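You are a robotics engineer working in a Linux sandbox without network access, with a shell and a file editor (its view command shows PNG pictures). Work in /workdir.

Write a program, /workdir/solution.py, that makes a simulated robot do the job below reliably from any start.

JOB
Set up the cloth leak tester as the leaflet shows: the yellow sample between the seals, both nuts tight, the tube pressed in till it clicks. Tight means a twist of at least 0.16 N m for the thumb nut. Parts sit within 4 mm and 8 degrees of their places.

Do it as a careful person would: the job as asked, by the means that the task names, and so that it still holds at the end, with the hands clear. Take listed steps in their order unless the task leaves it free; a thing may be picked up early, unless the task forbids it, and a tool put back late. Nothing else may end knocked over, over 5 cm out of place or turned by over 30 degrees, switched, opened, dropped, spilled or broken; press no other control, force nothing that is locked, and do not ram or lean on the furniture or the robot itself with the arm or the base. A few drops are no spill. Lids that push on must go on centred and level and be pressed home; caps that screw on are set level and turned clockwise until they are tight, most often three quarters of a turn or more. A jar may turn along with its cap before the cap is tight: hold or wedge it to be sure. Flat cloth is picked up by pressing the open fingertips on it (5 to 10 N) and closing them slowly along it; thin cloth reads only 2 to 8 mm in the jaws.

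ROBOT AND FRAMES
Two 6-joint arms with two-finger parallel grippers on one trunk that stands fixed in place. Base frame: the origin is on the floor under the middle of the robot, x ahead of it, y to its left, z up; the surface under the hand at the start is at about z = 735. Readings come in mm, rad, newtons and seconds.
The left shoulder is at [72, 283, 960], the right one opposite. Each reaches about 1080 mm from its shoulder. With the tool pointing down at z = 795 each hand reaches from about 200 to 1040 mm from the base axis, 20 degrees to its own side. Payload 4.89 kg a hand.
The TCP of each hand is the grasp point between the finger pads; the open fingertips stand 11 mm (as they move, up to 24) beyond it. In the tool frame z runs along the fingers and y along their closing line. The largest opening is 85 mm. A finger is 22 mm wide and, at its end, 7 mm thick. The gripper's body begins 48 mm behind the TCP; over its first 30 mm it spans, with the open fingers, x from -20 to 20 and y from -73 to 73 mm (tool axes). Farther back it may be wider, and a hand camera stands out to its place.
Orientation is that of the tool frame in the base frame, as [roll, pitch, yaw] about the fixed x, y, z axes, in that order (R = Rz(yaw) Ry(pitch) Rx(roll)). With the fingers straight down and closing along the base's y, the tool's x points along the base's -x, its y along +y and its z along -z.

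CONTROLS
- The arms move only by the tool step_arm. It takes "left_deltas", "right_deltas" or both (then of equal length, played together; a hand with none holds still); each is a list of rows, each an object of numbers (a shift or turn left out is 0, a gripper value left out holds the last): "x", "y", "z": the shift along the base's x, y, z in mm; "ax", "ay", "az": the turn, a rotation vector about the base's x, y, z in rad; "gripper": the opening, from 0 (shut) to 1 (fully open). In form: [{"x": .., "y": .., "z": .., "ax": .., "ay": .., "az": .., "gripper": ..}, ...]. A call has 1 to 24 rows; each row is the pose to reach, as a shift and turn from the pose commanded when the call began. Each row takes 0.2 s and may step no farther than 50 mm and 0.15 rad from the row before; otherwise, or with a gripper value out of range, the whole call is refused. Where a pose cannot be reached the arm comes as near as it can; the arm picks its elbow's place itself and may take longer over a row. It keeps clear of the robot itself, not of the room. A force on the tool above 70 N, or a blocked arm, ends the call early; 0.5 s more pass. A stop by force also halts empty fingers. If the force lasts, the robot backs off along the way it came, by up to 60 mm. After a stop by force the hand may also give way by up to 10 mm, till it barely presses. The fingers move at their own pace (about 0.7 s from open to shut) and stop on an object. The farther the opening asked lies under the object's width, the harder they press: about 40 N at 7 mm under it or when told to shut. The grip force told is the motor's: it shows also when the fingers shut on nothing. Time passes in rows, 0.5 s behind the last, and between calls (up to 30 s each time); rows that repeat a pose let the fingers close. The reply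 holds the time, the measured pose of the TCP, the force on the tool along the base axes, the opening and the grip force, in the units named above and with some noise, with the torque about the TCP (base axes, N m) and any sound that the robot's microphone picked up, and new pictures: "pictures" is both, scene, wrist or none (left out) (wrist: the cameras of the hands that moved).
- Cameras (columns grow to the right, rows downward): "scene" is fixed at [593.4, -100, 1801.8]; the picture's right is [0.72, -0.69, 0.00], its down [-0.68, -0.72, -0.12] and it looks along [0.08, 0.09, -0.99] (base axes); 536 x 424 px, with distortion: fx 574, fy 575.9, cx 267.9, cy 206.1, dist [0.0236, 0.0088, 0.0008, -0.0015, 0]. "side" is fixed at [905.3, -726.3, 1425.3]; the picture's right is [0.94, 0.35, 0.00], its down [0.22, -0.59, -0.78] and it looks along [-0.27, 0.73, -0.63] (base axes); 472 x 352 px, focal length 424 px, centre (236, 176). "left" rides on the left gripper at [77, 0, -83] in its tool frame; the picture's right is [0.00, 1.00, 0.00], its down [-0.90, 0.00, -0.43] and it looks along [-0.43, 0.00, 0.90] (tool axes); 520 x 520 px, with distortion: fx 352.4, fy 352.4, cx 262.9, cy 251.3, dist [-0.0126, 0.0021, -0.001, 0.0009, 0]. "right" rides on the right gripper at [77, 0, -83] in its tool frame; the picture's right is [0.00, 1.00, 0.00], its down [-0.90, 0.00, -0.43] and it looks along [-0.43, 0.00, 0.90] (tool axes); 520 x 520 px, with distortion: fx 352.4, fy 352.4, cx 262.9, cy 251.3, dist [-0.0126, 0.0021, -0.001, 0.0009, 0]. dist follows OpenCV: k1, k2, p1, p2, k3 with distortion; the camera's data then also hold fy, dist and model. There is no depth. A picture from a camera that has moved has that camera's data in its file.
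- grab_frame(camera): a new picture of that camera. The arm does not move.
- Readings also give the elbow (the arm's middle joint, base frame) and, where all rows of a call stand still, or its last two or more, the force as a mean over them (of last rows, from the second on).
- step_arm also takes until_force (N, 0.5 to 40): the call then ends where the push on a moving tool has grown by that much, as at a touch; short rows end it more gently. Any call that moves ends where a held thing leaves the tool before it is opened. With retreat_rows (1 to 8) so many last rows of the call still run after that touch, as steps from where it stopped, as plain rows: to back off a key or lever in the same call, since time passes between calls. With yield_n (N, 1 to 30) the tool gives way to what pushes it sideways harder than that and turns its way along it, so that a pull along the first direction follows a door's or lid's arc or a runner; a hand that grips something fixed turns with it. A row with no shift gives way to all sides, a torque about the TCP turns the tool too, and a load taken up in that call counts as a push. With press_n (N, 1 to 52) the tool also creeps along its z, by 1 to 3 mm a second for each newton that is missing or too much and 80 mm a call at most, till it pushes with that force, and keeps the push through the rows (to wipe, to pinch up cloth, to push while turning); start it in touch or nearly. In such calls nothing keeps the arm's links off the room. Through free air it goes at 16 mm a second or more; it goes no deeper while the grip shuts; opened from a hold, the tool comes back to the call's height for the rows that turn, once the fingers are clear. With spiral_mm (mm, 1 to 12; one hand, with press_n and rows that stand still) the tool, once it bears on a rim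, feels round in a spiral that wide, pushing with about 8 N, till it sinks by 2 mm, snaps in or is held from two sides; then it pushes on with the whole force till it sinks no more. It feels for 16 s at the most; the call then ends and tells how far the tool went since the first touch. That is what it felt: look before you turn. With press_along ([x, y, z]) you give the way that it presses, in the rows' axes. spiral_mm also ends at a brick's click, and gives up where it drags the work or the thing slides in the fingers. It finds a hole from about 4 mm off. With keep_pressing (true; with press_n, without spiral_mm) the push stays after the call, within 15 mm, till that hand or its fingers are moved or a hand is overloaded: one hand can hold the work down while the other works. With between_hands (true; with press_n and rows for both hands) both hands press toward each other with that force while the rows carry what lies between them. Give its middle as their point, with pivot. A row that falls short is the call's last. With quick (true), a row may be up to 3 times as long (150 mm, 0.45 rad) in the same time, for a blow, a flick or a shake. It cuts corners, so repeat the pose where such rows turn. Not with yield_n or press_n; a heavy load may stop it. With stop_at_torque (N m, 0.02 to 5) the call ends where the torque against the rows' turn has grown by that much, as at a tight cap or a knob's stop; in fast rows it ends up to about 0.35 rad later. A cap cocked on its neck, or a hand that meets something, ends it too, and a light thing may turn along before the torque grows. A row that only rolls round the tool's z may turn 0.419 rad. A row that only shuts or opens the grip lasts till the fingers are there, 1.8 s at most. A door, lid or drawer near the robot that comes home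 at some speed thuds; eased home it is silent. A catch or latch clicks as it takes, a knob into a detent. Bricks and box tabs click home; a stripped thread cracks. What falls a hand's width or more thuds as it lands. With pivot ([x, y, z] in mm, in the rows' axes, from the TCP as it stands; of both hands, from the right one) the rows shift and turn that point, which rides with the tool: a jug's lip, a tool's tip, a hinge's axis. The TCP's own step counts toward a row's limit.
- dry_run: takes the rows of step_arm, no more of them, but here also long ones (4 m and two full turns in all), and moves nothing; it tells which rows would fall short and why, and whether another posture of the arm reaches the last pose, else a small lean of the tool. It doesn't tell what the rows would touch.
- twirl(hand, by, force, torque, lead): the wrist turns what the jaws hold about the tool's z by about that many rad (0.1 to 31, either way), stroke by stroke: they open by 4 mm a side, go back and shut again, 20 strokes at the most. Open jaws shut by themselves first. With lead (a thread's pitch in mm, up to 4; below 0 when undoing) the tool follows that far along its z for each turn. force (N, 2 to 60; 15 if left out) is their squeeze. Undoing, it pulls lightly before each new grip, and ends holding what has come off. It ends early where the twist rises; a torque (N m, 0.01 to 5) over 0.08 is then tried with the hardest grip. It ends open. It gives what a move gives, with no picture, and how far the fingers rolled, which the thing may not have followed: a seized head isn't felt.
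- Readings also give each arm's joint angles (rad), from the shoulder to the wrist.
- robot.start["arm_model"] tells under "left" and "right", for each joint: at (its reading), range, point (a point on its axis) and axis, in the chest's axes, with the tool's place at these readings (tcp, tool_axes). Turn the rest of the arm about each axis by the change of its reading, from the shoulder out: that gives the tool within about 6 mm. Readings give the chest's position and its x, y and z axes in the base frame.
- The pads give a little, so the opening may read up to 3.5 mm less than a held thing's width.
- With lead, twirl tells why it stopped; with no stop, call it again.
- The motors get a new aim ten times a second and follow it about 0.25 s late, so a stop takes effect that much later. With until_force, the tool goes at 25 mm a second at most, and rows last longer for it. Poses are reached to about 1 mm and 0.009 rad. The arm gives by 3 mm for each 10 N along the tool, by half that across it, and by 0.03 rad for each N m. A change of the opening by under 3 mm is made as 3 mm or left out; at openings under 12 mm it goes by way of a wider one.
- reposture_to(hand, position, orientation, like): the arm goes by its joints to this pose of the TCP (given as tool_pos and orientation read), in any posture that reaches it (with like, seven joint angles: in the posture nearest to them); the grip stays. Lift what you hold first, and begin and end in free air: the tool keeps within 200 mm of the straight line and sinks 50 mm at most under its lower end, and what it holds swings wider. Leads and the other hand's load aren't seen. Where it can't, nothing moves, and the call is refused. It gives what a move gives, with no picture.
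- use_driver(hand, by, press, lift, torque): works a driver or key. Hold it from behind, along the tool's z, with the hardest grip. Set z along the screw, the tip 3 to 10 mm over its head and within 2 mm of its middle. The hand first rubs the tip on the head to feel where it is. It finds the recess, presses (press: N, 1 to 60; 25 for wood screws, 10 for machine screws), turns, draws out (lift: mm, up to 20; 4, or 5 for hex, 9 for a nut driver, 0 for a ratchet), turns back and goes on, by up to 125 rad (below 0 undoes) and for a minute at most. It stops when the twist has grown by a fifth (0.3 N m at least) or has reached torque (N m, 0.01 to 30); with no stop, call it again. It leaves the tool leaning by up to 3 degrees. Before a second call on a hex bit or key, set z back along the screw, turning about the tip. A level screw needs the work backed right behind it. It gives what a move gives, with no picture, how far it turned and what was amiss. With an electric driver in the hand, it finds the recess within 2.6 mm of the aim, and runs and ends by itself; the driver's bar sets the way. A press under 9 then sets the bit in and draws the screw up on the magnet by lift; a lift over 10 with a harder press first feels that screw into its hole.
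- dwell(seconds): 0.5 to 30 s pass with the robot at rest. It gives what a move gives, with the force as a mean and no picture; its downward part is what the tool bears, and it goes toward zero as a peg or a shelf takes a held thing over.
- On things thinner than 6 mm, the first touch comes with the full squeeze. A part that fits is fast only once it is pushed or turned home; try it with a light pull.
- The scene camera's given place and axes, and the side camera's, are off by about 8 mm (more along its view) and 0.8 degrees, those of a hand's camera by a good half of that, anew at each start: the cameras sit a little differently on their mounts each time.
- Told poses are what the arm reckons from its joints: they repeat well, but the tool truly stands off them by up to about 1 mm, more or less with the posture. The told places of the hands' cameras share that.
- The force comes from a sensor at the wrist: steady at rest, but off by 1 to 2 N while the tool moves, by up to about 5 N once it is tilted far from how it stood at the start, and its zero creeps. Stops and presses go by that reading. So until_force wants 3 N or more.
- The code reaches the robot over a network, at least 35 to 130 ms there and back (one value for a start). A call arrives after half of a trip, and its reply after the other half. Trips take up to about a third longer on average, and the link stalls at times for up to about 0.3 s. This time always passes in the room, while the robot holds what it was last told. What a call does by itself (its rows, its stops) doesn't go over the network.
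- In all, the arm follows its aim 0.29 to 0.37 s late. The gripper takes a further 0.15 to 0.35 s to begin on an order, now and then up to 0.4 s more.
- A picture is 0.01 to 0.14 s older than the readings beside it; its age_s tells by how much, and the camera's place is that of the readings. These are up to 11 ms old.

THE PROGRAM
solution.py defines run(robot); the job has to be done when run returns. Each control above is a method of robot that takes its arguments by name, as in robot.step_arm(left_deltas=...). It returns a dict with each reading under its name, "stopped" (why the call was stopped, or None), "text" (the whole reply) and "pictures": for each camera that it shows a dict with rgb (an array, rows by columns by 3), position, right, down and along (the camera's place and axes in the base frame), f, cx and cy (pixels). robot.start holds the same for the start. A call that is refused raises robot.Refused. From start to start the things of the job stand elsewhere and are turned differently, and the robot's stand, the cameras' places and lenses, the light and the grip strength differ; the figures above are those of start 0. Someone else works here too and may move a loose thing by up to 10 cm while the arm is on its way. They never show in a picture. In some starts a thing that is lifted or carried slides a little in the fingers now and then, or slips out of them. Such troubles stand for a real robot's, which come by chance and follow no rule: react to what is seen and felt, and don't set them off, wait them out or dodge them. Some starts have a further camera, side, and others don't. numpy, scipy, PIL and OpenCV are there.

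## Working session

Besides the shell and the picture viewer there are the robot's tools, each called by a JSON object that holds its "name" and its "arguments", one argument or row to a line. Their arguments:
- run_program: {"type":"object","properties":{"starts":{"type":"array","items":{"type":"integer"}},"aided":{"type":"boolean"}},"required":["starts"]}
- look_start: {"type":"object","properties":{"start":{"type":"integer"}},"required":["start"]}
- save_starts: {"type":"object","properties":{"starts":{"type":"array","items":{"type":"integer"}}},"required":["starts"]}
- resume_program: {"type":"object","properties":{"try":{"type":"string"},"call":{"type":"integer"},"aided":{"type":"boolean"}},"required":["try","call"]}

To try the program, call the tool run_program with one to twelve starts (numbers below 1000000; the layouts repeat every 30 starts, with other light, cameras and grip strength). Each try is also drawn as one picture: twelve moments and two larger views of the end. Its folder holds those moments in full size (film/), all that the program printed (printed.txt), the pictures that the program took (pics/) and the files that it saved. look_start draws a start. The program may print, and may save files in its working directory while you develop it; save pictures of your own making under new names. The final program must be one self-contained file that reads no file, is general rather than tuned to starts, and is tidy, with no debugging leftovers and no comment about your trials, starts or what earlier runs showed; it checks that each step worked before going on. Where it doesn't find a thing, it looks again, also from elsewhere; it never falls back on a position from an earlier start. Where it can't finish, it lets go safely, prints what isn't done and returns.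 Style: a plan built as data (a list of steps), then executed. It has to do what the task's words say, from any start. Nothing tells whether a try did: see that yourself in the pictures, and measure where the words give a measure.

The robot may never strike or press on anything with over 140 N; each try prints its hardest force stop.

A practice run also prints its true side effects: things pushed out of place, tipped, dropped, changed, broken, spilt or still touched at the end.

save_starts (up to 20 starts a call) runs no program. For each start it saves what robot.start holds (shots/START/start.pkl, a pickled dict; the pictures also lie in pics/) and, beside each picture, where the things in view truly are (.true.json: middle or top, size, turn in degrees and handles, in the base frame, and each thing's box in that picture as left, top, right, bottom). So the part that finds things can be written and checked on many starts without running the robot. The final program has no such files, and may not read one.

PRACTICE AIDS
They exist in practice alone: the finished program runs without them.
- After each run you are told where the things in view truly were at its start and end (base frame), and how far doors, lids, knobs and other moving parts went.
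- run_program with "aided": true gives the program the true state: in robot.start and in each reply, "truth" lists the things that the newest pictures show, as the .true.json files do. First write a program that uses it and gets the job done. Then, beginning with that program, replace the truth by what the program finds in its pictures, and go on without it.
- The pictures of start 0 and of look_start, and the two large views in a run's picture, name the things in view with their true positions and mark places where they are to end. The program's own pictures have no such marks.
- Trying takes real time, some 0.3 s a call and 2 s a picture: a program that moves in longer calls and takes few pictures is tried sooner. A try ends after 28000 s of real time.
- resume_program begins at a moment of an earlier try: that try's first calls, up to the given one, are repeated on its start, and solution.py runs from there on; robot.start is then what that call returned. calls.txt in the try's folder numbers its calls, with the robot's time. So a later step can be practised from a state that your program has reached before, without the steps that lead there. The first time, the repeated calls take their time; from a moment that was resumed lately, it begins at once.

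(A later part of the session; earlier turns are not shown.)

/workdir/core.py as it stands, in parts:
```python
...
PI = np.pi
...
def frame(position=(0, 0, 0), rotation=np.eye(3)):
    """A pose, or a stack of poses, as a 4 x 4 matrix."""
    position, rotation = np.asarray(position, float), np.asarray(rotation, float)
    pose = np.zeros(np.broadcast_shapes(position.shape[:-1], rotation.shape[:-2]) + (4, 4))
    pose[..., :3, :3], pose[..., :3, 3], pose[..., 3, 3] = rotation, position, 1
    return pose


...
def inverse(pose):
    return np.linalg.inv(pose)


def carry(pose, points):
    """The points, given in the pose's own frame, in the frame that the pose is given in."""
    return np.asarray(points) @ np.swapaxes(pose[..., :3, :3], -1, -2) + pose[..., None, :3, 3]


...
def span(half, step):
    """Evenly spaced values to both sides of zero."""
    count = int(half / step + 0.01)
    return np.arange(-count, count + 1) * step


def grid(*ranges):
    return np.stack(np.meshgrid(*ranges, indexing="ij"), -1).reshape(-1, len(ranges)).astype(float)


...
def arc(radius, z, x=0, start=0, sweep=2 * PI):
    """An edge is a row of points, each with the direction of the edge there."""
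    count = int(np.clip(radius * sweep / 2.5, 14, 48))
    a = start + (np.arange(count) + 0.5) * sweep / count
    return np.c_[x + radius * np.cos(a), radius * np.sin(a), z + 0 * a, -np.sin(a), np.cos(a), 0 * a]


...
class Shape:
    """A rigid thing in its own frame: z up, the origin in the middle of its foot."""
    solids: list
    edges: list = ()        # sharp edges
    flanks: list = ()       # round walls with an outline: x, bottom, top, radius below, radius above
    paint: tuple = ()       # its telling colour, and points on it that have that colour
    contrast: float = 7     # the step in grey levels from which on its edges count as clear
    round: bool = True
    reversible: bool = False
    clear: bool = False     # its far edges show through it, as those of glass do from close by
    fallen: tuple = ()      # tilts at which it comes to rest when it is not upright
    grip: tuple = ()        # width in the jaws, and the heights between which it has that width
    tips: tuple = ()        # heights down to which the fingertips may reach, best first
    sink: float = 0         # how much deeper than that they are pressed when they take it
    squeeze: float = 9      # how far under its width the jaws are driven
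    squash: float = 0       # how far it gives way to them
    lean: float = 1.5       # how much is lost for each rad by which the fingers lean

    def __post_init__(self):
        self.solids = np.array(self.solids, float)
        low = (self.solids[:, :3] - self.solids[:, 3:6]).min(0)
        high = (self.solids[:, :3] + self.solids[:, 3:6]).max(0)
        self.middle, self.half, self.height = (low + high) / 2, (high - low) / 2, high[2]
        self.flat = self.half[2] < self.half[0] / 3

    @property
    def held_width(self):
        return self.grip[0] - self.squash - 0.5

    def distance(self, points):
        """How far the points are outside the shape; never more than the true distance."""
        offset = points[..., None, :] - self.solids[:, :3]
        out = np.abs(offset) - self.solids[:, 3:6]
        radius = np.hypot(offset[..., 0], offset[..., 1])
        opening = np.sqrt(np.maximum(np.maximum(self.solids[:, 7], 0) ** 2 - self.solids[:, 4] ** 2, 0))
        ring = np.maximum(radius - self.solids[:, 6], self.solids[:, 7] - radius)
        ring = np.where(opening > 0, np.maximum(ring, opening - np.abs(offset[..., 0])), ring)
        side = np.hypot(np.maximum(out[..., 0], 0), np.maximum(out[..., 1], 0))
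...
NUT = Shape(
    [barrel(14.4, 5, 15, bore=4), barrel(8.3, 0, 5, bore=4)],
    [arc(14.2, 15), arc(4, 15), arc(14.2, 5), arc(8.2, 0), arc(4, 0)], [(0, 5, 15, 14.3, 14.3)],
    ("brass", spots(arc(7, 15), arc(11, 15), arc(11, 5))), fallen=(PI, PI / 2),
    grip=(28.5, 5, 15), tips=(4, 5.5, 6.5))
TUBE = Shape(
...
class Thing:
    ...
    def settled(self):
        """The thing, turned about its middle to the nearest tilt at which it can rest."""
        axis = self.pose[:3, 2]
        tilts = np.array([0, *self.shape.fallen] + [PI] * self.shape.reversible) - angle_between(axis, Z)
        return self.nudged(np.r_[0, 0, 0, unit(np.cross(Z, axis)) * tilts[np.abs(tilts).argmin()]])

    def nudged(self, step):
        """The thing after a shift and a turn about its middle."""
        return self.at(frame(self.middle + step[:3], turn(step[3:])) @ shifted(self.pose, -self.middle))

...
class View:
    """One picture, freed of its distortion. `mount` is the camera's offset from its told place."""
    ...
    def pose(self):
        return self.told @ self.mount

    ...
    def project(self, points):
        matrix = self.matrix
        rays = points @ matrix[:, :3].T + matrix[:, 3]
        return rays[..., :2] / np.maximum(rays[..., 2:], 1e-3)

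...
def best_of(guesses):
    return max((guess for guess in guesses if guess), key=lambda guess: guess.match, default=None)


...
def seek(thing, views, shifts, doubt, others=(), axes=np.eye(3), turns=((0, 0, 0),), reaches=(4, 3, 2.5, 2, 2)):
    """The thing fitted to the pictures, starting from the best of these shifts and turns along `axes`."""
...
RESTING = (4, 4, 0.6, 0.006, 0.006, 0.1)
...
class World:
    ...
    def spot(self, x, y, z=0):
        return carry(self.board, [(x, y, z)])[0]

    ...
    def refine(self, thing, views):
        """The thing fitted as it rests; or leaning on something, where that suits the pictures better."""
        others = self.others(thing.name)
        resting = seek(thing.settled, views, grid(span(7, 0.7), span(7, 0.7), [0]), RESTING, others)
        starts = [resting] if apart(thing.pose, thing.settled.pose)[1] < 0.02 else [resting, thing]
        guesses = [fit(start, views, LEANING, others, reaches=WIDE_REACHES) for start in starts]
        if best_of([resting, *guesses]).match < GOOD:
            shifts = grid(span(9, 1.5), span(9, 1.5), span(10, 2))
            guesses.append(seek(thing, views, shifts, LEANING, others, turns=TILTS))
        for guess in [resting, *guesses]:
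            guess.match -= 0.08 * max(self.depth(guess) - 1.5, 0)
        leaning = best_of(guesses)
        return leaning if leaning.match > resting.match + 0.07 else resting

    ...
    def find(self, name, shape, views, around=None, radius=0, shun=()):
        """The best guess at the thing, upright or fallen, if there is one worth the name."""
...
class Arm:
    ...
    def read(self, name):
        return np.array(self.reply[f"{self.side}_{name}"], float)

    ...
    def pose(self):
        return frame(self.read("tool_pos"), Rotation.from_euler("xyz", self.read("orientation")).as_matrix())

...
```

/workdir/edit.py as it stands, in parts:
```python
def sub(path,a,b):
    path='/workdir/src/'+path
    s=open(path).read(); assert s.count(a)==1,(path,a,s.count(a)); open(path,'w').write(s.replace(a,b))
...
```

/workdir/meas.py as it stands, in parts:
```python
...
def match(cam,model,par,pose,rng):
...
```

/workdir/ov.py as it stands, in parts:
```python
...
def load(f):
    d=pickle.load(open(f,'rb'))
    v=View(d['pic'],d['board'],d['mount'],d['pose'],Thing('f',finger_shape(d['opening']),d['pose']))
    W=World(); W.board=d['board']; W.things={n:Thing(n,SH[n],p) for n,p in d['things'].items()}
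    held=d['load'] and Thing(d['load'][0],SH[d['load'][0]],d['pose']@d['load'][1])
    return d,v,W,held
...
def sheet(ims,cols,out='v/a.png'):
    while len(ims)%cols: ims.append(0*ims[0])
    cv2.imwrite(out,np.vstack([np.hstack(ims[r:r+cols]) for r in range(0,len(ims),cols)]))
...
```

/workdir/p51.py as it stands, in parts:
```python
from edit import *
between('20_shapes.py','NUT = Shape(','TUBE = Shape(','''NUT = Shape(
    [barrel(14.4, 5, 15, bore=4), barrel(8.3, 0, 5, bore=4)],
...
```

```bash
cd /workdir && cat ov.py harness.py | head -150; ls runs/034_start274; head -c 5000 runs/034_start274/log.txt
```

```text
"""overlay of the known things on saved looks: ov.py scale cols files (crop with env CROP=x0,y0,x1,y1)"""
import sys,os,pickle
from core import *
SH={s.part:s.shape for s in PLAN}; SH['base']=BASE
def load(f):
    d=pickle.load(open(f,'rb'))
    v=View(d['pic'],d['board'],d['mount'],d['pose'],Thing('f',finger_shape(d['opening']),d['pose']))
    W=World(); W.board=d['board']; W.things={n:Thing(n,SH[n],p) for n,p in d['things'].items()}
    held=d['load'] and Thing(d['load'][0],SH[d['load'][0]],d['pose']@d['load'][1])
    return d,v,W,held
def overlay(v,things,k=1.5,label=''):
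    im=cv2.resize(np.clip(v.image[:,:,::-1],0,255).astype(np.uint8),None,fx=k,fy=k,interpolation=cv2.INTER_CUBIC)
    for t in things:
        P,q,_=v.outline(t)
        for p in q[v.shows(P,[o for o in things if o is not t])]: cv2.circle(im,tuple(np.round((p+.5)*k-.5).astype(int)),0,(0,255,0),-1)
    if os.environ.get('CROP'):
        x0,y0,x1,y1=(int(int(a)*k) for a in os.environ['CROP'].split(',')); im=im[y0:y1,x0:x1].copy()
    cv2.putText(im,label,(3,14),0,.5,(0,255,255),1)
    return im
def sheet(ims,cols,out='v/a.png'):
    while len(ims)%cols: ims.append(0*ims[0])
    cv2.imwrite(out,np.vstack([np.hstack(ims[r:r+cols]) for r in range(0,len(ims),cols)]))
if __name__=='__main__':
    ims=[]
    for f in sys.argv[3:]:
        d,v,W,held=load(f)
        if held: W.things[held.name]=held
        ims.append(overlay(v,list(W.things.values()),float(sys.argv[1]),f[-8:-4]))
    sheet(ims,int(sys.argv[2]))
"""dev logging around the robot"""
import sys, pickle, re, time, json, traceback
import numpy as np
import core
from core import *
np.set_printoptions(suppress=True,linewidth=220,precision=2)
DROP={}; SEED=0
LOG=None; T0=time.time()
def log(*a):
    global LOG
    if LOG is None: LOG=open('log.txt','a')
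    print(*a,file=LOG,flush=True)
STD=('t:','left_','right_','chest','right joints allow','left joints allow','stopped')
def short(t):
    return re.sub(r'; the commanded pose.*','',t).replace('stopped in ','').replace(' (right hand)','').replace('the force on the tool changed by as much as was asked','force')
class Spy:
    def __init__(s,robot):
        s.r=robot; s.start=robot.start; s.Refused=robot.Refused; s.last=robot.start; s.n=0; s.job=None; s.truth=robot.start.get('truth')
    def meddle(s,name,k):
        '''practice only: opens the fingers part way through a carry'''
        arm=s.job.arm
        if not arm.load: s.left=None; return
        if name!='step_arm' or len(k)>1: return
        if s.__dict__.get('left') is None:
            rng=s.__dict__.setdefault('rng',np.random.default_rng(int(s.start['pictures']['scene']['rgb'].sum())+SEED))
            seen=s.__dict__.setdefault('seen',set()); n=arm.load.name
            p=DROP.get(n.split()[0],DROP.get('*',0)) if n not in seen else 0; seen.add(n)
            s.left=rng.uniform(40,340) if rng.random()<p else 1e9
        rows=k[arm.side+'_deltas']; P=np.array([[0,0,0]]+[[r[a] for a in 'xyz'] for r in rows]); gone=np.cumsum(norm(np.diff(P,axis=0)))
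        if gone[-1]>s.left:
            i=int(np.searchsorted(gone,s.left)); del rows[i+2:]
            for r in rows[max(i-1,0):]: r['gripper']=min(arm.load.shape.grip[0]+12,85)/85
            rows+=[dict(rows[-1])]*min(2,24-len(rows))
            log('   DROP',arm.load.name,'at',board_xyz(s.job,arm.held.middle+P[min(i+1,len(P)-1)]))
        s.left-=gone[-1]
    def __getattr__(s,name):
        fn=getattr(s.r,name)
        def call(**k):
            s.n+=1
            if DROP: s.meddle(name,k)
            try: rep=fn(**k)
            except s.r.Refused as e:
                log(s.n,name,'REFUSED',e); raise
            if rep.get('truth'): s.truth=rep['truth']
            if 'right_tool_pos' not in rep: log(s.n,name); return rep
            h='left' if 'left_deltas' in k or k.get('hand')=='left' else 'right'
            p0=np.array(s.last[h+'_tool_pos']); p=np.array(rep[h+'_tool_pos'])
            rows=k.get(h+'_deltas'); opt={a:b for a,b in k.items() if 'deltas' not in a}
            d=np.array([rows[-1][a] for a in 'xyz']) if rows else np.zeros(3)
            g=rows[-1].get('gripper') if rows else None
            extra=' | '.join(l for l in rep['text'].split('\n') if l and not l.startswith(STD+('stops so','hardest')))
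            log(f"{s.n}{'L' if h=='left' else ''} t{rep['t']:.0f} w{time.time()-T0:.0f}",name if name!='step_arm' else f'{len(rows or [])}r',opt or '','' if g is None else f'g{g*85:.0f}','d',d.round(1),'err',(p-p0-d).round(1),'z',p[2],'F',np.array(rep[h+'_wrist_force']),'w',rep[h+'_width'],rep[h+'_grasp_force'],('STOP '+short(rep['stopped'])) if rep['stopped'] else '',extra[:400])
            s.last=rep
            return rep
        return call
def board_xyz(job,p): return carry(inverse(job.world.board),[p])[0].round(1)
def wrap(cls,name,after):
    old=getattr(cls,name)
    def new(*a,**k):
        r=old(*a,**k); after(r,*a,**k); return r
    setattr(cls,name,new)
def install(robot):
    spy=Spy(robot); shots=[]
    def looked(v,arm):
        shots.append(1)
        pickle.dump(dict(pic=v.picture,pose=arm.pose,opening=arm.opening,mount=arm.mount.copy(),side=arm.side,mounts={a.side:(a.mount.copy(),a.is_calibrated) for a in (spy.job.arm,spy.job.idle)},lost=dict(arm.world.lost),board=arm.world.board.copy(),
            things={n:t.pose.copy() for n,t in arm.world.things.items() if t},load=arm.load and (arm.load.name,arm.load.pose.copy()),truth=spy.truth,seated={n:(PLAN.index(x[0]) if x[0] in PLAN else None,x[1]) for n,x in spy.job.seated.items()}),open(f'v{spy.n:03d}.pkl','wb'))
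    wrap(Arm,'look',looked)
    oldfit=core.fit; depth=[0]
    def fit_(thing,views,doubt,*a,**k):
        r=oldfit(thing,views,doubt,*a,**k)
        caller=sys._getframe(1).f_code.co_name
        if caller in('<listcomp>','<genexpr>','seek'): caller=sys._getframe(2).f_code.co_name
        if caller not in('seek','refine','calibrate','follow','<listcomp>','sight_load'):
            Rt=spy.job.arm.pose[:3,:3]
            log(f'   fit[{caller}]',thing.name,'%.2f'%r.match,'tool d',((r.middle-thing.middle)@Rt).round(2),'deg',np.degrees(turn_of(r.pose[:3,:3]@thing.pose[:3,:3].T)@Rt).round(1))
        return r
    core.fit=fit_
    for name in ('carry_out','locate','set_down','recover','look_closely','swap','survey','review'):
        def deco(old,name):
            def new(self,*a,**k):
                log('=====' if name=='carry_out' else '  --',name,*[getattr(x,'action','')+' '+x.part for x in a if hasattr(x,'part')]); return old(self,*a,**k)
            return new
        setattr(Job,name,deco(getattr(Job,name),name))
    wrap(Job,'get_bearings',lambda r,j,*a:log('board',j.world.board[:3,3],'mount',j.arm.mount[:3,3],' '.join(f'{n}:{t.match:.2f}' for n,t in j.world.things.items())))
    wrap(Job,'calibrate_camera',lambda r,j,*a:log('   calibrated',j.arm.side,j.arm.mount[:3,3],np.degrees(turn_of(j.arm.mount[:3,:3])),j.world.base.pose[:3,3]))
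    wrap(Job,'plan_pick',lambda r,j,st:log('   pick',j.arm.side,'cost %.1f'%r.cost,'hand tilt %.0f'%np.degrees(angle_between(r.lane[0][:3,2],-Z)),'hold tilt %.0f'%np.degrees(angle_between(r.lane[0][:3,2],-r.pose[:3,2]))) if r.cost>0.9 else 0)
    wrap(Job,'follow',lambda r,j,n,v:log('   follow',n,'%.2f'%j.world.things[n].match,board_xyz(j,j.world.things[n].middle),'tilt %.0f'%np.degrees(j.world.things[n].tilt)))
    wrap(Job,'look_closely',lambda r,*a:log('   found',r and '%.2f %s tilt %.0f'%(r.match,board_xyz(a[0],r.middle),np.degrees(r.tilt))))
    wrap(Job,'sight_seated',lambda r,j,s,v:log('   seated',s.part,'%.2f'%r.match,np.round(j.height(s,r),1)))
    wrap(Job,'lower',lambda r,j,*a:log('   lowered to',(inverse(j.world.base.pose)@j.arm.held.pose)[:3,3]))
    oldsl=Job.sight_load
    def sl(j,v):
        a=j.arm.held; oldsl(j,v); b=j.arm.held; Rt=j.arm.pose[:3,:3]
        log('   load',a.name,'%.2f'%agreement(b,[v],j.world.others(a.name)),'d',((b.middle-a.middle)@Rt).round(2),'deg',np.degrees(turn_of(b.pose[:3,:3]@a.pose[:3,:3].T)@Rt).round(1))
    Job.sight_load=sl
    oldinit=Job.__init__
    def init(self,robot): oldinit(self,robot); spy.job=self
    Job.__init__=init
    def say(*a): print(f't{spy.last["t"]:.0f}',*a); log('!!!',*a)
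    core.print=say
    return spy

def restore(robot,path):
    """a job with the state saved at a look"""
    spy=install(robot); job=spy.job=Job(spy); d=pickle.load(open(path,'rb')); W=job.world
    if d.get('side')=='left': job.arm,job.idle=job.idle,job.arm
    for a in (job.arm,job.idle):
        if 'mounts' in d: a.mount[:],a.is_calibrated=d['mounts'][a.side]
    W.lost=d.get('lost',{}); job.arm.is_calibrated=True
    W.board[:]=d['board']; job.arm.mount[:]=d['mount']; shapes={s.part:s.shape for s in PLAN}; shapes['base']=BASE
    for n,p in d['things'].items(): W.things[n]=Thing(n,shapes[n],p)
    job.seated={n:(PLAN[x[0]],x[1]) for n,x in d.get('seated',{}).items()}
    if d['load']: job.arm.load=Thing(d['load'][0],shapes[d['load'][0]],d['load'][1])
    return job
def resume(robot,run,call):
    import devutil
    if 'arm_model' not in robot.start:
        s=devutil.start(int(run.split('start')[1])); robot.start['arm_model']=s['arm_model']; robot.start.setdefault('chest position',s['chest position'])
    return restore(robot,f'/workdir/runs/{run}/v{call:03d}.pkl')
calls.txt
film
film.png
log.txt
pics
printed.txt
solution.py
v002.pkl
v004.pkl
v007.pkl
v009.pkl
v011.pkl
v016.pkl
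v018.pkl
v022.pkl
v024.pkl
v028.pkl
v031.pkl
v033.pkl
v036.pkl
v039.pkl
v041.pkl
v044.pkl
v047.pkl
v050.pkl
v053.pkl
v056.pkl
v059.pkl
v066.pkl
v069.pkl
v072.pkl
v075.pkl
v078.pkl
v081.pkl
v084.pkl
v091.pkl
v094.pkl
v097.pkl
v100.pkl
v103.pkl
v106.pkl
v109.pkl
v116.pkl
v119.pkl
v122.pkl
v125.pkl
v128.pkl
v131.pkl
v134.pkl
v141.pkl
v144.pkl
v147.pkl
v150.pkl
v153.pkl
v156.pkl
v159.pkl
v166.pkl
v169.pkl
v172.pkl
v175.pkl
v178.pkl
v181.pkl
v184.pkl
v191.pkl
v194.pkl
v197.pkl
v200.pkl
v203.pkl
v206.pkl
v209.pkl
v216.pkl
v219.pkl
v222.pkl
v225.pkl
v228.pkl
v231.pkl
v234.pkl
v241.pkl
v244.pkl
v247.pkl
v250.pkl
v253.pkl
v256.pkl
v259.pkl
v266.pkl
v269.pkl
v272.pkl
v275.pkl
v278.pkl
v281.pkl
v284.pkl
===== carry_out put nut 2
  -- locate put nut 2
  -- look_closely put nut 2
1 t775 w897 19r  g85 d [-65.7 -18.3  -7.2] err [ 0.2  0.5 -0.4] z 1094.8 F [-1.2  0.5 -0.7] w 85.1 0.0  
2 t776 w899 1r {'pictures': 'wrist'}  d [0. 0. 0.] err [0.1 0.  0.1] z 1094.9 F [-1.   0.6 -0.5] w 85.1 0.1  
3 t780 w902 19r  g85 d [ 65.9 -18.8   7.2] err [-0.2  0.   0.2] z 1102.3 F [-1.   0.3 -0.9] w 85.1 0.1  
4 t781 w903 1r {'pictures': 'wrist'}  d [0. 0. 0.] err [ 0.1 -0.2  0.1] z 1102.4 F [-1.1  0.2 -0.6] w 85.1 0.0  
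5 t786 w906 17r  g85 d [ 0.4 19.2 -0.1] err [ 0.4 -0.3  0.1] z 1102.4 F [-1.4  0.  -0.7] w 85.1 0.0  
6 t790 w908 17r  g85 d [-0.7 17.9 -0.3] err [-0.3  0.3 -0.4] z 1101.7 F [-0.6 -0.1 -0.5] w 85.1 0.0  
7 t791 w909 1r {'pictures': 'wrist'}  d [0. 0. 0.] err [ 0.   0.  -0.1] z 1101.6 F [-0.7  0.  -0.6] w 85.1 0.1  
   fit[look_closely] nut 2 0.07 tool d [-0.02 -0.28  0.14] deg [-0.  0. -0.]
   found 0.75 [168.4  54.5   7. ] tilt 0
8 t796 w916 10r  g85 d [  25.  -134.7 -235.6] err [-0.  -0.6  0.1] z 866.1 F [-1.1  0.3 -0.4] w 85.1 0.1  
9 t798 w917 1r {'pictures': 'wrist'}  d [0. 0. 0.] err [0.  0.1 0.1] z 866.2 F [-1.3  0.5 -0.5] w 85.1 0.0  
   follow nut 2 0.77 [168.4  54.5   6.5] tilt 0
10 t803 w921 23r {'until_force': 8} g42 d [  5.3   9.5 -91.3] err [-0.5  0.3  0.3] z 775.2 F [-1.2  0.2 -0.5] w 42.8 0.0  
11 t804 w923 1r {'pictures': 'wrist'}  d [0. 0. 0.] err [0. 0. 0.] z 775.2 F [-1.6  0.3 -0.3] w 42.8 0.0  
   fit[pick_up] nut 2 0.30 tool d [-0.13  0.08  0.04] deg [0. 0. 0.]
   fit[pick_up] nut 2 0.38 tool d [-0.36  0.17  0.04] deg [-0. -0. -0.]
!!! Trouble: the nut 2 is not between the fingers
  -- recover
12 t806 w924 3r  g55 d [0. 0. 0.] err [0. 0. 0.] z 775.2 F [-1.4  0.2 -0.3] w 55.6 0.2  
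13 t810 w926 16r   d [  0.   0. 125.] err [ 0.3  0.3 -0.5] z 899.7 F [-0.9  0.6 -1.3] w 55.6 0.2  
===== carry_out put nut 2
14 t816 w932 20r  g85 d [-3.9  6.6 33.9] err [ 0.1 -0.2  0.4] z 934.0 F [-1.2  0.5 -0.5] w 85.1 0.0  
15 t821 w935 20r  g85 d [ -1.3   6.8 -68. ] err [-0.2 -0.4 -0. ] z 866.0 F [-0.4  0.5 -0.3] w 85.1 0.0  
16 t822 w936 1r {'pictures': 'wrist'}  d [0. 0. 0.] err [0.  0.  0.3] z 866.3 F [-0.7  0.5 -0.3] w 85.1 0.1  
   follow nut 2 0.74 [168.4  54.6   5.3] tilt 0
17 t828 w940 23r {'until_force': 8} g42 d [  5.5  -8.7 -91.4] err [ 0.2  0.4 -0.2] z 774.7 F [-0.5  0.4  0. ] w 42.5 0.0  
18 t829 w942 1r {'pictures': 'wrist'}  d [0. 0. 0.] err [ 0.   0.  -0.1] z 774.6 F [-0.7  0.4  0.2] w 42.5 0.1  
   fit[pick_up] nut 2 0.29 tool d [-0.17  0.09  0.05] deg [0. 0. 0.]
   fit[pick_up] nut 2 0.35 tool d [-0.41 -0.17  0.05] deg [ 0. -0.  0.]
!!! Trouble: the nut 2 is not between the fingers
  -- recover
19 t831 w943 3r  g54 d [0. 0. 0.] err [0. 0. 0.] z 774.6 F [-0.5  0.2 -0.1] w 54.4 0.0  
20 t835 w945 16r   d [  0.   0. 125.] err [0.5 0.1 0. ] z 899.6 F [-0.7  0.5 -0.6] w 54.4 0.0  
===== carry_out put nut 2
21 t840 w949 23r  g85 d [-12.5  -2.8 -33.6] err [-0.4 -0.1 -0.2] z 865.8 F [-0.7  0.6 -0.4] w 85.1 0.0  
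22 t841 w951 1r {'pictures': 'wrist'}  d [0. 0. 0.] err [-0.1  0.   0. ] z 865.8 F [-1.   0.6 -0.5] w 85.1 0.1  
   follow nut 2 0.59 [168.4  54.5   3.4] tilt 0
23 t848 w957 23r {'until_force': 8} g42 d [ 10.9   0.  -91.9] err [ 0.1 -0.3  0.3] z 774.2 F [-1.1  0.5 -0.2] w 41.9 0.0  
24 t849 w958 1r {'pictures': 'wrist'}  d [0. 0. 0.] err [0.  0.  0.1] z 774.3 F [-1.1  0.6 -0.3] w 41.9 0.1  
   fit[pick_up] nut 2 0.17 tool d [-0.39 -0.14  0.05] deg [-0.  0.  0.]
   fit[pick_up] nut 2 0.43 tool d [-0.33  0.18  0.41] deg [ 0. -0. -0.]
25 t851 w960 5r   d [-2.7 -0.  -0.8] err [ 0.5  0.5 -0.3] z 773.2 F [-0.9  0.  -0.5] w 41.9 0.0  
26 t853 w963 3r  g20 d [0. 0. 0.] err [0.  0.  0.1] z 773.3 F [-1.1  0.3 -0.3] w 28.4 25.1  
27 t855 w965 4r   d [ 0.  0. 32.] err [-0.6  0.  -0.7] z 804.6 F [-1.   0.6 -1.7] w 28.4 24.9  
28 t856 w967 1r {'pictures': 'wrist'}  d [0. 0. 0.] err [0.1 0.1 0.7] z 805.3 F [-1.1  0.7 -1.4] w 28.4 24.9  
   load nut 2 0.67 d [-2.43 -0.02  3.99] deg [-0.   0.1  0. ]
29 t858 w970 8r   d [-3.9 17.9 22.8] err [-0.1 -0.2 -0.7] z 827.4 F [-0.8 -0.2 -0.9] w 28.4 24.8  
30 t862 w974 13r   d [-29.9  90.2  99.6] err [-0.1 -0.5  0.6] z 927.6 F [-0.6  0.  -1.1] w 28.4 24.6  
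31 t863 w976 1r {'pictures': 'wrist'}  d [0. 0. 0.] err [0. 0. 0.] z 927.6 F [-0.7  0.1 -1.1] w 28.4 25.6  
   load nut 2 0.49 d [0.08 0.01 0.04] deg [-0.   0.2  0. ]
   fit[sight_host] base 0.74 tool d [ 0.06 -0.4   0.07] deg [-0.  0. -0.]
32 t866 w979 9r   d [  0.2   0.1 -23.2] err [ 0.1  0.  -0.2] z 904.2 F [-0.9  0.3 -0.3] w 28.4 25.1  
33 t866 w980 1r {'pictures': 'wrist'}  d [0. 0. 0.] err [0. 0. 0.] z 904.2 F [-0.7  0.3 -0.7] w 28.4 25.4  
   load nut 2 0.55 d [ 0.08 -0.03 -0.03] deg [-0. -0.  0.]
   fit[sight_host] base 0.77 tool d [ 0.3  -0.03 -0.33] deg [0. 0. 0.]
34 t868 w982 4r   d [-0.2 -0.2  0.5] err [ 0.2  0.2 -0.5] z 904.2 F [-0.8  0.6 -0.6] w 28.4 25.2  
35 t873 w988 20r {'until_force': 6}  d [  0.   0. -24.] err [ 0.  -0.3  1.8] z 882.0 F [-0.4  0.   2.4] w 28.4 25.2  
   lowered to [ 58.09   0
```

```bash
cd /workdir && export OMP_NUM_THREADS=1 && cat > t55.py <<'EOF'
from ov import *
np.set_printoptions(suppress=True,precision=1)
run='runs/034_start274'
L=[load(f'{run}/v{c:03d}.pkl') for c in (2,4,7,9,11,16,18)]
W=L[3][2]; nut=W.things.pop('nut 2')
print(carry(inverse(W.board),[nut.middle])[0])
flip=nut.nudged(np.r_[0,0,0,PI,0,0])
ims=[]
for name,views in [('far3',[l[1] for l in L[:3]]),('far3+near',[l[1] for l in L[:4]])]+[(f'v{i}',[L[i][1]]) for i in range(7)]:
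    out=[]
    for t in (nut,flip):
        r=W.refine(t,views); out.append('%.2f %s %.0f'%(r.match,carry(inverse(W.board),[r.middle])[0],np.degrees(r.tilt)))
    print(name,out)
for l in L[:5]:
    v=l[1]; c=v.project(nut.middle).astype(int)
    im=np.clip(v.image[:,:,::-1],0,255).astype(np.uint8); im=cv2.copyMakeBorder(im,80,80,80,80,0)
    h=int(60 if l in L[3:5] else 30)
    ims.append(cv2.resize(im[c[1]+80-h:c[1]+80+h,c[0]+80-h:c[0]+80+h],(300,300),interpolation=cv2.INTER_CUBIC))
sheet(ims,5)
EOF
python3 t55.py
```

```text
[168.4  54.5   7. ]
far3 ['0.77 [168.4  54.5   6.6] 0', '0.86 [168.6  54.6   6.9] 180']
far3+near ['0.77 [168.4  54.5   6.5] 0', '0.85 [168.6  54.4   7.2] 180']
v0 ['0.75 [167.5  52.8   7. ] 0', '0.82 [168.6  54.6   7. ] 180']
v1 ['0.89 [168.5  54.6   7. ] 0', '0.85 [168.6  54.6   7.1] 180']
v2 ['0.73 [166.4  54.5   7. ] 0', '0.76 [168.4  54.6   7. ] 180']
v3 ['0.66 [168.1  54.6   7. ] 0', '0.81 [168.7  54.3   7. ] 180']
v4 ['0.40 [167.4  55.2   6.9] 0', '0.67 [168.8  54.3   7.4] 180']
v5 ['0.62 [168.4  54.6   7. ] 0', '0.77 [168.1  54.6   7.2] 180']
v6 ['0.37 [169.6  54.8   6.9] 0', '0.69 [168.   54.2   7.3] 180']Traceback (most recent call last):
  File "/workdir/t55.py", line 17, in <module>
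    h=int(60 if l in L[3:5] else 30)
                ^^^^^^^^^^^
ValueError: The truth value of an array with more than one element is ambiguous. Use a.any() or a.all()
```

View /workdir/v/a.png

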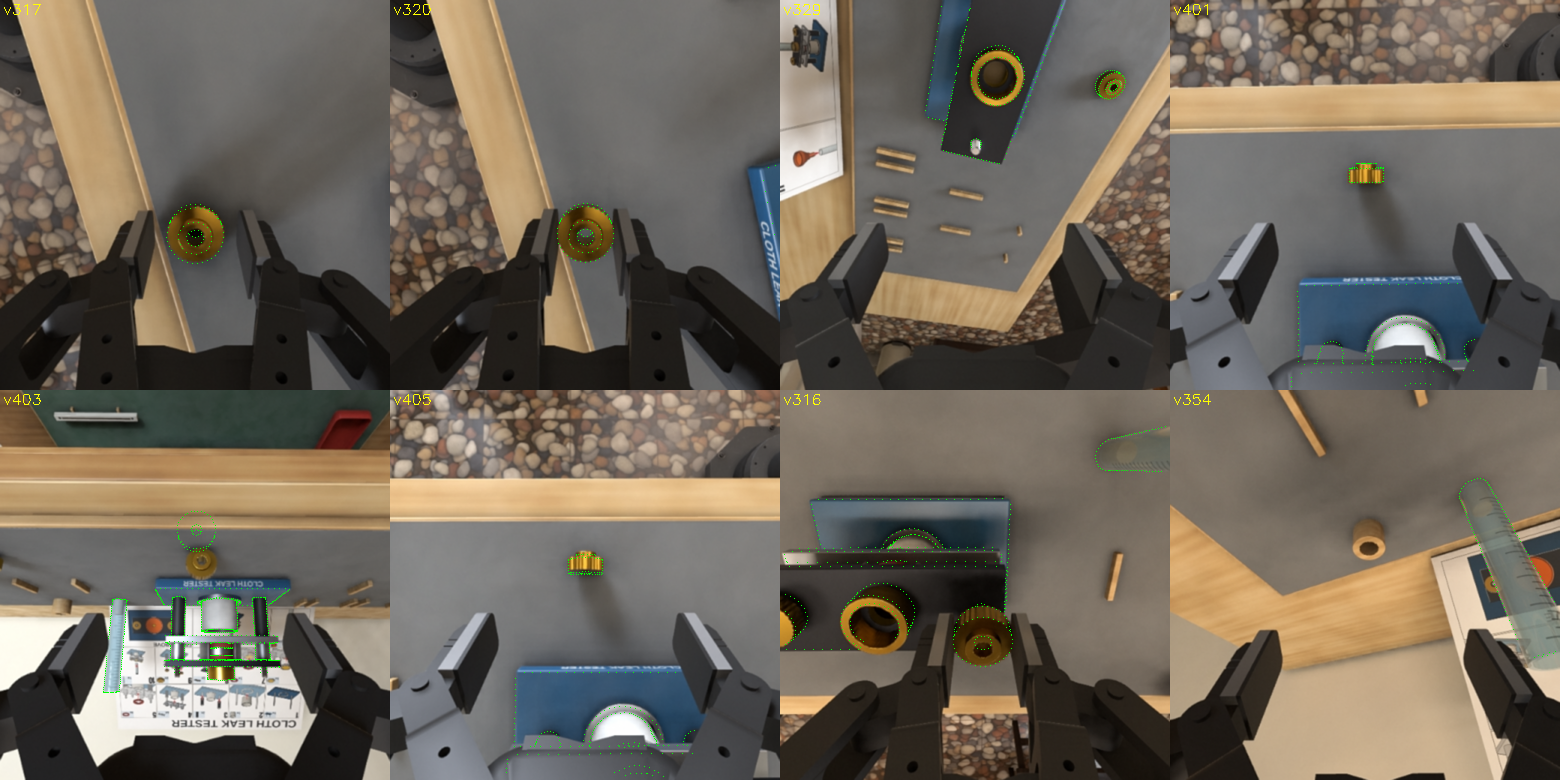

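```bash
cd /workdir && export OMP_NUM_THREADS=1 && nproc && cat > t56.py <<'EOF'
"""upright against overturned, for nuts, in all saved looks where the nut is loose and close"""
import sys,re,glob
from ov import *
from multiprocessing import Pool
np.set_printoptions(suppress=True,precision=1)
def both(W,name,views):
    nut=W.things.pop(name)
    a=nut if nut.tilt<1.5 else nut.nudged(np.r_[0,0,0,PI,0,0])
    b=a.nudged(np.r_[0,0,0,PI,0,0])
    r=[W.refine(t,views) for t in (a,b)]
    W.things[name]=nut
    return '%.2f %.2f d %+.2f'%(r[0].match,r[1].match,r[1].match-r[0].match)
def one(run):
    out=[]; lines=open(f'{run}/log.txt').read().split('\n'); last=None; calls=[]; part=None
    for line in lines:
        m=re.match(r'  -- look_closely \w+ (.*)',line)
        if m: part=m[1].strip(); calls=[]
        m=re.match(r'(\d+)L? t.*pictures',line)
        if m: last=int(m[1]); calls.append(last)
        m=re.match(r'   found (\S+) \[(.*)\] tilt (\S+)',line)
        if m and part and part.startswith('nut') and float(m[1])>.55 and not 20<float(m[3])<160:
            try: L=[load(f'{run}/v{c:03d}.pkl') for c in calls]
            except Exception: continue
            W=L[-1][2]; p=W.spot(*np.array(m[2].split(),float))
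            W.things[part]=Thing(part,NUT,frame(p-7.5*Z))
            out.append(f'{run[5:]} {calls[0]} search {part} tilt {m[3]} at {m[2]}: '+both(W,part,[l[1] for l in L]))
        m=re.match(r'   follow (nut \d) (\S+) \[(.*)\] tilt (\S+)',line)
        if m and not 20<float(m[4])<160:
            try: d,v,W,held=load(f'{run}/v{last:03d}.pkl')
            except Exception: continue
            p=W.spot(*np.array(m[3].split(),float)); W.things[m[1]]=Thing(m[1],NUT,frame(p-7.5*Z))
            out.append(f'{run[5:]} {last} follow {m[1]} tilt {m[4]} at {m[3]}: '+both(W,m[1],[v]))
    return out
runs=[r for r in sorted(glob.glob('runs/02[4-9]_*')+glob.glob('runs/03*')) if os.path.exists(r+'/log.txt')]
with Pool(4) as p:
    for o in p.imap(one,runs):
        for l in o: print(l,flush=True)
EOF
timeout 560 python3 t56.py
```

```text
1
026_start254 208 follow nut 1 tilt 0 at  170.3 -109.9    7.3: 0.81 0.52 d -0.29
026_start254 218 search nut 1 tilt 0 at  25.2 -97.4   6.9: 0.81 0.53 d -0.28
026_start254 225 follow nut 1 tilt 0 at  25.4 -97.5   7. : 0.78 0.56 d -0.21
026_start254 260 follow nut 2 tilt 0 at  240.1 -109.9    7.6: 0.83 0.53 d -0.30
026_start260 232 follow nut 1 tilt 0 at  240.4 -110.     6.9: 0.83 0.51 d -0.33
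026_start260 267 follow nut 2 tilt 0 at  188.5 -100.1    7. : 0.84 0.52 d -0.31
029_start264 228 follow nut 1 tilt 0 at  170.  -110.     7.7: 0.82 0.52 d -0.30
029_start264 257 follow nut 2 tilt 0 at 230.1 -90.1   7.7: 0.83 0.56 d -0.27
029_start264 268 search nut 2 tilt 0 at 144.3 -21.3   7.5: 0.85 0.60 d -0.26
029_start264 275 follow nut 2 tilt 0 at 144.3 -21.3   7.4: 0.82 0.53 d -0.29
029_start266 249 follow nut 1 tilt 0 at 180.8 -99.3   7.8: 0.76 0.62 d -0.15
029_start266 259 search nut 1 tilt 0 at 181.2 -99.4   7.3: 0.83 0.61 d -0.22
029_start266 266 follow nut 1 tilt 0 at 181.3 -99.3   6.9: 0.82 0.54 d -0.29
029_start266 296 follow nut 2 tilt 0 at  239.7 -110.4    7.8: 0.82 0.62 d -0.19
029_start266 307 search nut 2 tilt 0 at 155.    0.2   7. : 0.89 0.64 d -0.24
029_start266 314 follow nut 2 tilt 0 at 154.9   0.1   7. : 0.80 0.53 d -0.27
029_start267 280 follow nut 1 tilt 0 at  170.2 -110.2    7.6: 0.83 0.52 d -0.31
029_start267 290 search nut 1 tilt 0 at  -6.2 -89.8   7.1: 0.83 0.60 d -0.22
029_start267 297 follow nut 1 tilt 0 at  -6.2 -89.9   7. : 0.81 0.50 d -0.31
029_start267 327 follow nut 2 tilt 0 at  240.2 -110.2    7.7: 0.83 0.54 d -0.29
029_start268 318 follow nut 1 tilt 0 at  156.3 -123.8    8. : 0.85 0.53 d -0.32
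029_start268 348 follow nut 2 tilt 0 at  240.4 -109.5    7.9: 0.84 0.52 d -0.32
032_start269 230 follow nut 1 tilt 0 at  240.2 -110.     7.7: 0.84 0.55 d -0.29
032_start269 261 follow nut 2 tilt 0 at  172.2 -125.1    8.1: 0.82 0.56 d -0.26
032_start269 272 search nut 2 tilt 0 at 132.2 -46.4   6.8: 0.77 0.57 d -0.20
032_start269 279 follow nut 2 tilt 0 at 132.3 -46.3   6.8: 0.81 0.53 d -0.28
032_start273 256 follow nut 1 tilt 0 at  158.  -124.3    7.3: 0.84 0.53 d -0.31
032_start273 286 follow nut 2 tilt 0 at  239.8 -110.4    7.8: 0.79 0.50 d -0.29
032_start273 298 search nut 2 tilt 1 at 160.7 -96.3   2.4: 0.48 0.85 d +0.37
032_start273 305 follow nut 2 tilt 0 at 160.7 -96.2   2.4: 0.42 0.77 d +0.36
032_start273 436 search nut 2 tilt 5 at 270.9 110.4  17.3: 0.52 0.56 d +0.03
032_start273 468 search nut 2 tilt 4 at 271.  110.1  17.4: 0.52 0.55 d +0.03
032_start273 589 search nut 2 tilt 4 at 270.7 110.4  17. : 0.52 0.54 d +0.02
032_start273 650 search nut 2 tilt 4 at 270.5 109.9  17.7: 0.54 0.55 d +0.01
032_start274 191 follow nut 1 tilt 0 at  169.9 -110.1    7.6: 0.83 0.53 d -0.30
032_start274 221 follow nut 2 tilt 0 at  240.1 -110.1    7.7: 0.82 0.52 d -0.30
032_start274 233 search nut 2 tilt 2 at 168.9  55.    2. : 0.58 0.82 d +0.24
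032_start274 240 follow nut 2 tilt 0 at 168.8  54.8   2. : 0.42 0.81 d +0.38
032_start274 242 follow nut 2 tilt 0 at 168.7  54.7   2.1: 0.43 0.61 d +0.18
032_start275 296 follow nut 1 tilt 0 at  170.  -109.5    7.4: 0.80 0.52 d -0.28
032_start275 308 search nut 1 tilt 180 at  -79.3 -142.3    7.3: 0.69 0.80 d +0.11
032_start275 315 follow nut 1 tilt 180 at  -79.4 -142.3    7.1: 0.74 0.76 d +0.02
032_start275 334 follow nut 1 tilt 180 at    0.3 -120.2    5.6: 0.73 0.75 d +0.02
032_start275 353 follow nut 1 tilt 180 at  -29.8 -119.5    6.9: 0.75 0.76 d +0.00
032_start275 373 follow nut 1 tilt 180 at   30.3 -121.5    6.7: 0.76 0.76 d -0.01
032_start276 225 follow nut 1 tilt 0 at 186.8 -90.6   8.1: 0.81 0.55 d -0.26
032_start276 235 search nut 1 tilt 0 at 163.6 -86.    7.7: 0.86 0.62 d -0.24
032_start276 242 follow nut 1 tilt 0 at 163.6 -86.    7.8: 0.83 0.56 d -0.27
032_start276 277 follow nut 2 tilt 0 at  239.7 -109.3    7.8: 0.84 0.55 d -0.29
032_start276 288 search nut 2 tilt 0 at  178.7 -100.1    7.4: 0.86 0.54 d -0.32
032_start276 295 follow nut 2 tilt 0 at  178.9 -100.1    7.5: 0.84 0.55 d -0.29
032_start277 281 follow nut 1 tilt 0 at  160.2 -114.3    7.5: 0.82 0.57 d -0.25
032_start277 291 search nut 1 tilt 0 at  51.7 -99.4   7.2: 0.85 0.62 d -0.23
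032_start277 298 follow nut 1 tilt 0 at  52.  -99.3   7.3: 0.85 0.53 d -0.31
032_start277 332 follow nut 2 tilt 0 at  240.  -110.     7.7: 0.84 0.58 d -0.26
032_start280 206 follow nut 1 tilt 0 at  169.5 -110.2    7.7: 0.84 0.55 d -0.30
032_start280 216 search nut 1 tilt 0 at  135.6 -103.3    7.4: 0.86 0.61 d -0.24
032_start280 223 follow nut 1 tilt 0 at  135.6 -103.3    7.3: 0.83 0.54 d -0.29
032_start280 253 follow nut 2 tilt 0 at  223.5 -110.2    8.1: 0.83 0.55 d -0.28
032_start282 192 follow nut 1 tilt 0 at  170.2 -110.3    7.2: 0.83 0.52 d -0.31
032_start282 203 search nut 1 tilt 0 at  19.7 -96.    7.3: 0.86 0.62 d -0.24
032_start282 210 follow nut 1 tilt 0 at  19.8 -96.1   7.4: 0.82 0.53 d -0.29
032_start282 240 follow nut 2 tilt 0 at  240.4 -110.3    7.2: 0.84 0.50 d -0.34
032_start282 250 search nut 2 tilt 0 at  218.3 -102.1    7.4: 0.86 0.63 d -0.23
032_start282 257 follow nut 2 tilt 0 at  218.3 -102.2    7.6: 0.84 0.50 d -0.34
032_start283 255 follow nut 1 tilt 0 at 175.1 -93.7   7.2: 0.82 0.54 d -0.28
032_start283 265 search nut 1 tilt 0 at  -40.5 -102.9    7.5: 0.78 0.57 d -0.21
032_start283 272 follow nut 1 tilt 0 at  -40.4 -102.9    7.8: 0.74 0.47 d -0.27
032_start283 306 follow nut 2 tilt 0 at  240.2 -109.6    7.2: 0.82 0.53 d -0.29
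032_start283 312 follow nut 2 tilt 0 at 321.1 -76.6   7.4: 0.84 0.53 d -0.31
032_start283 314 follow nut 2 tilt 0 at 321.  -76.6   7.3: 0.80 0.51 d -0.28
032_start283 324 search nut 2 tilt 0 at 320.8 -76.4   7.3: 0.84 0.61 d -0.22
032_start283 331 follow nut 2 tilt 0 at 321.  -76.4   7.5: 0.79 0.51 d -0.28
032_start288 205 follow nut 1 tilt 0 at  152.1 -113.5    7.5: 0.79 0.49 d -0.29
032_start288 215 search nut 1 tilt 0 at  37.5 -99.    7.2: 0.86 0.62 d -0.23
032_start288 222 follow nut 1 tilt 0 at  37.5 -99.    7.1: 0.82 0.51 d -0.30
032_start288 253 follow nut 2 tilt 0 at  240.1 -109.5    7.6: 0.82 0.55 d -0.28
032_start295 322 follow nut 1 tilt 8 at  156.3 -133.1    7.3: 0.74 0.66 d -0.08
032_start295 353 follow nut 2 tilt 0 at  232.9 -124.     8.5: 0.82 0.56 d -0.26
032_start295 364 search nut 2 tilt 0 at 161.6 -85.5   6.8: 0.88 0.64 d -0.24
032_start295 372 follow nut 2 tilt 0 at 161.4 -85.5   6.9: 0.74 0.63 d -0.11
033_start275 2 search nut 1 tilt 180 at  -79.3 -142.3    7.5: 0.66 0.83 d +0.17
033_start275 9 follow nut 1 tilt 180 at  -79.3 -142.4    7.7: 0.60 0.79 d +0.19
034_start274 2 search nut 2 tilt 0 at 168.4  54.5   7. : 0.77 0.85 d +0.08
034_start274 9 follow nut 2 tilt 0 at 168.4  54.5   6.5: 0.67 0.80 d +0.13
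034_start274 16 follow nut 2 tilt 0 at 168.4  54.6   5.3: 0.59 0.71 d +0.12
034_start274 22 follow nut 2 tilt 0 at 168.4  54.5   3.4: 0.46 0.83 d +0.37
```

```bash
cd /workdir && export OMP_NUM_THREADS=1 && cat > t57.py <<'EOF'
"""upright against overturned nuts in the first survey"""
import sys,re,glob
from ov import *
np.set_printoptions(suppress=True,precision=1)
def both(W,name,views):
    nut=W.things.pop(name)
    a=nut if nut.tilt<1.5 else nut.nudged(np.r_[0,0,0,PI,0,0])
    b=a.nudged(np.r_[0,0,0,PI,0,0])
    r=[W.refine(t,views) for t in (a,b)]
    W.things[name]=nut
    return '%.2f %.2f d %+.2f'%(r[0].match,r[1].match,r[1].match-r[0].match)
runs=[r for r in sorted(glob.glob('runs/01[6-9]_*')+glob.glob('runs/02*')+glob.glob('runs/032*')) if os.path.exists(r+'/log.txt')]
print(len(runs))
for run in runs[::2]:
    fs=sorted(glob.glob(run+'/v*.pkl'))
    if len(fs)<14: continue
    L=[load(f) for f in fs[:12]]
    late=[l for l in L if 'nut 1' in l[2].things]
    if not late or 'base' in L[0][2].things: continue
    W=late[0][2]; mount=late[0][0]['mount']
    views=[View(l[0]['pic'],W.board,mount,l[0]['pose'],l[1].fingers) for l in L if 'base' not in l[2].things]
    print(run[5:],len(views),[both(W,n,views) for n in ('nut 1','nut 2') if n in W.things],flush=True)
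EOF
timeout 560 python3 t57.py
```

```text
43
017_start64 4 ['0.88 0.69 d -0.18', '0.83 0.64 d -0.19']
017_start72 4 ['0.80 0.52 d -0.28', '0.79 0.57 d -0.22']
017_start85 4 ['0.90 0.64 d -0.25', '0.82 0.64 d -0.18']
019_start66 4 ['0.83 0.65 d -0.18', '0.83 0.65 d -0.18']
020_start121 4 ['0.89 0.65 d -0.24', '0.82 0.57 d -0.25']
020_start145 4 ['0.79 0.64 d -0.14', '0.78 0.59 d -0.19']
021_start153 4 ['0.85 0.63 d -0.22', '0.82 0.60 d -0.22']
021_start161 4 ['0.80 0.65 d -0.15', '0.62 0.55 d -0.06']
021_start171 4 ['0.85 0.69 d -0.16', '0.81 0.64 d -0.17']
026_start260 4 ['0.85 0.63 d -0.23', '0.83 0.63 d -0.20']
029_start263 4 ['0.85 0.62 d -0.22', '0.76 0.59 d -0.17']
029_start266 4 ['0.90 0.68 d -0.23', '0.82 0.58 d -0.24']
029_start268 4 ['0.88 0.65 d -0.23', '0.83 0.60 d -0.23']
032_start273 4 ['0.87 0.64 d -0.23', '0.84 0.61 d -0.23']
032_start275 4 ['0.89 0.65 d -0.23', '0.85 0.64 d -0.22']
032_start277 4 ['0.87 0.57 d -0.30', '0.82 0.55 d -0.27']
032_start282 4 ['0.87 0.63 d -0.24', '0.86 0.62 d -0.24']
032_start285 4 ['0.85 0.65 d -0.20', '0.77 0.61 d -0.15']
032_start295 4 ['0.87 0.63 d -0.23', '0.85 0.61 d -0.24']
```

```bash
cd /workdir && export OMP_NUM_THREADS=1 && cmp core.py core_v7.py && cmp solution.py core_v4.py && echo unchanged && cat edit.py && grep -n "two_faced\|overturned" src/*
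```

```text
unchanged
def sub(path,a,b):
    path='/workdir/src/'+path
    s=open(path).read(); assert s.count(a)==1,(path,a,s.count(a)); open(path,'w').write(s.replace(a,b))
def between(path,a,b,new):
    """replace from the start of a up to the start of b"""
    path='/workdir/src/'+path
    s=open(path).read(); assert s.count(a)==1,(path,a,s.count(a)); i=s.index(a); j=s.index(b,i+1) if b else len(s)
    open(path,'w').write(s[:i]+new+s[j:])
src/50_world.py:136:            thing.match -= 0.1 * (thing.tilt > 3)       # overturned, it shows only some of its upright edges
```

```bash
cd /workdir && export OMP_NUM_THREADS=1 && cp -r src src_v7 && cat > p52.py <<'EOF'
from edit import *
sub('20_shapes.py',"""    clear: bool = False     # its far edges""","""    two_faced: bool = False     # it looks much the same upside down, though it does not fit that way
    clear: bool = False     # its far edges""")
sub('20_shapes.py',"""    two_faced: bool = False     # it looks much the same upside down, though it does not fit that way
""","""    tricky: bool = False    # it looks much the same upside down, though it does not fit that way
""")
sub('20_shapes.py',"""arc(11, 5))), fallen=(PI, PI / 2),
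""","""arc(11, 5))), tricky=True, fallen=(PI, PI / 2),
""")
sub('20_shapes.py',"""    def nudged(self, step):""","""    @property
    def overturned(self):
        return self.nudged(np.r_[0, 0, 0, PI * self.pose[:3, 0]])

    def nudged(self, step):""")
sub('50_world.py',"""        resting = seek(thing.settled, views, grid(span(7, 0.7), span(7, 0.7), [0]), RESTING, others)
""","""        rests = [thing.settled, thing.settled.overturned] if thing.shape.tricky else [thing.settled]
        resting = best_of(seek(rest, views, grid(span(7, 0.7), span(7, 0.7), [0]), RESTING, others) for rest in rests)
""")
sub('50_world.py',"""            thing.match -= 0.1 * (thing.tilt > 3)       # overturned, it shows only some of its upright edges
""","""            if thing.tilt > 3 and not shape.tricky:     # overturned, it shows only some of its upright edges
                thing.match -= 0.1
""")
EOF
python3 p52.py && python3 build.py && awk 'length>120' core.py | wc -l && cat > t58.py <<'EOF'
from ov import *
np.set_printoptions(suppress=True,precision=1)
for run,calls,at in (('runs/034_start274',(2,4,7),(168,54,7)),('runs/032_start274',(233,235,238),(168,54,7))):
    L=[load(f'{run}/v{c:03d}.pkl') for c in calls]; W=L[-1][2]; W.things.pop('nut 2',None)
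    t=W.find('nut 2',NUT,[l[1] for l in L],W.spot(*at),100)
    print(run,'%.2f'%t.match,carry(inverse(W.board),[t.middle])[0],np.degrees(t.tilt).round())
EOF
python3 t58.py && timeout 500 python3 t52.py nut runs/029_* runs/032_*
```

```text
0
runs/034_start274 0.86 [168.5  54.6   7.2] 180.0
runs/032_start274 0.85 [168.6  54.6   6.9] 180.0
264 268 nut 2 old 0.84 [144.3 -21.3   7.5] 0 same
266 259 nut 1 old 0.81 [181.2 -99.4   7.3] 0 same
266 307 nut 2 old 0.89 [155.    0.2   7. ] 0 same
267 290 nut 1 old 0.83 [ -6.2 -89.8   7.1] 0 same
269 272 nut 2 old 0.76 [132.2 -46.4   6.8] 0 same
273 298 nut 2 old 0.78 [160.7 -96.3   2.4] 1 NEW 0.85 [160.7 -96.3   7.2] 180
273 333 nut 2 old 0.59 [  3.9  20.3 121.5] 24 same
273 348 nut 2 old 0.53 [270.1 109.5  18. ] 3 NEW None
273 425 nut 2 old 0.51 [269.8 109.7  18.6] 5 NEW 0.38 [272.1 119.5  10.8] 45
273 468 nut 2 old 0.57 [271.  110.1  17.4] 4 NEW 0.35 [269.8 116.9  21.3] 41
274 233 nut 2 old 0.83 [168.9  55.    2. ] 2 NEW 0.85 [168.6  54.6   6.8] 180
275 308 nut 1 old 0.71 [ -79.3 -142.3    7.3] 180 NEW 0.81 [ -79.3 -142.3    7.7] 180
276 235 nut 1 old 0.86 [163.6 -86.    7.7] 0 same
276 288 nut 2 old 0.85 [ 178.7 -100.1    7.4] 0 same
277 291 nut 1 old 0.85 [ 51.7 -99.4   7.2] 0 same
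280 216 nut 1 old 0.84 [ 135.6 -103.3    7.4] 0 same
282 203 nut 1 old 0.85 [ 19.7 -96.    7.3] 0 same
282 250 nut 2 old 0.85 [ 218.3 -102.1    7.4] 0 same
283 265 nut 1 old 0.78 [ -40.5 -102.9    7.5] 0 same
283 324 nut 2 old 0.83 [320.8 -76.4   7.3] 0 same
288 215 nut 1 old 0.86 [ 37.5 -99.    7.2] 0 same
295 364 nut 2 old 0.88 [161.6 -85.5   6.8] 0 same
```

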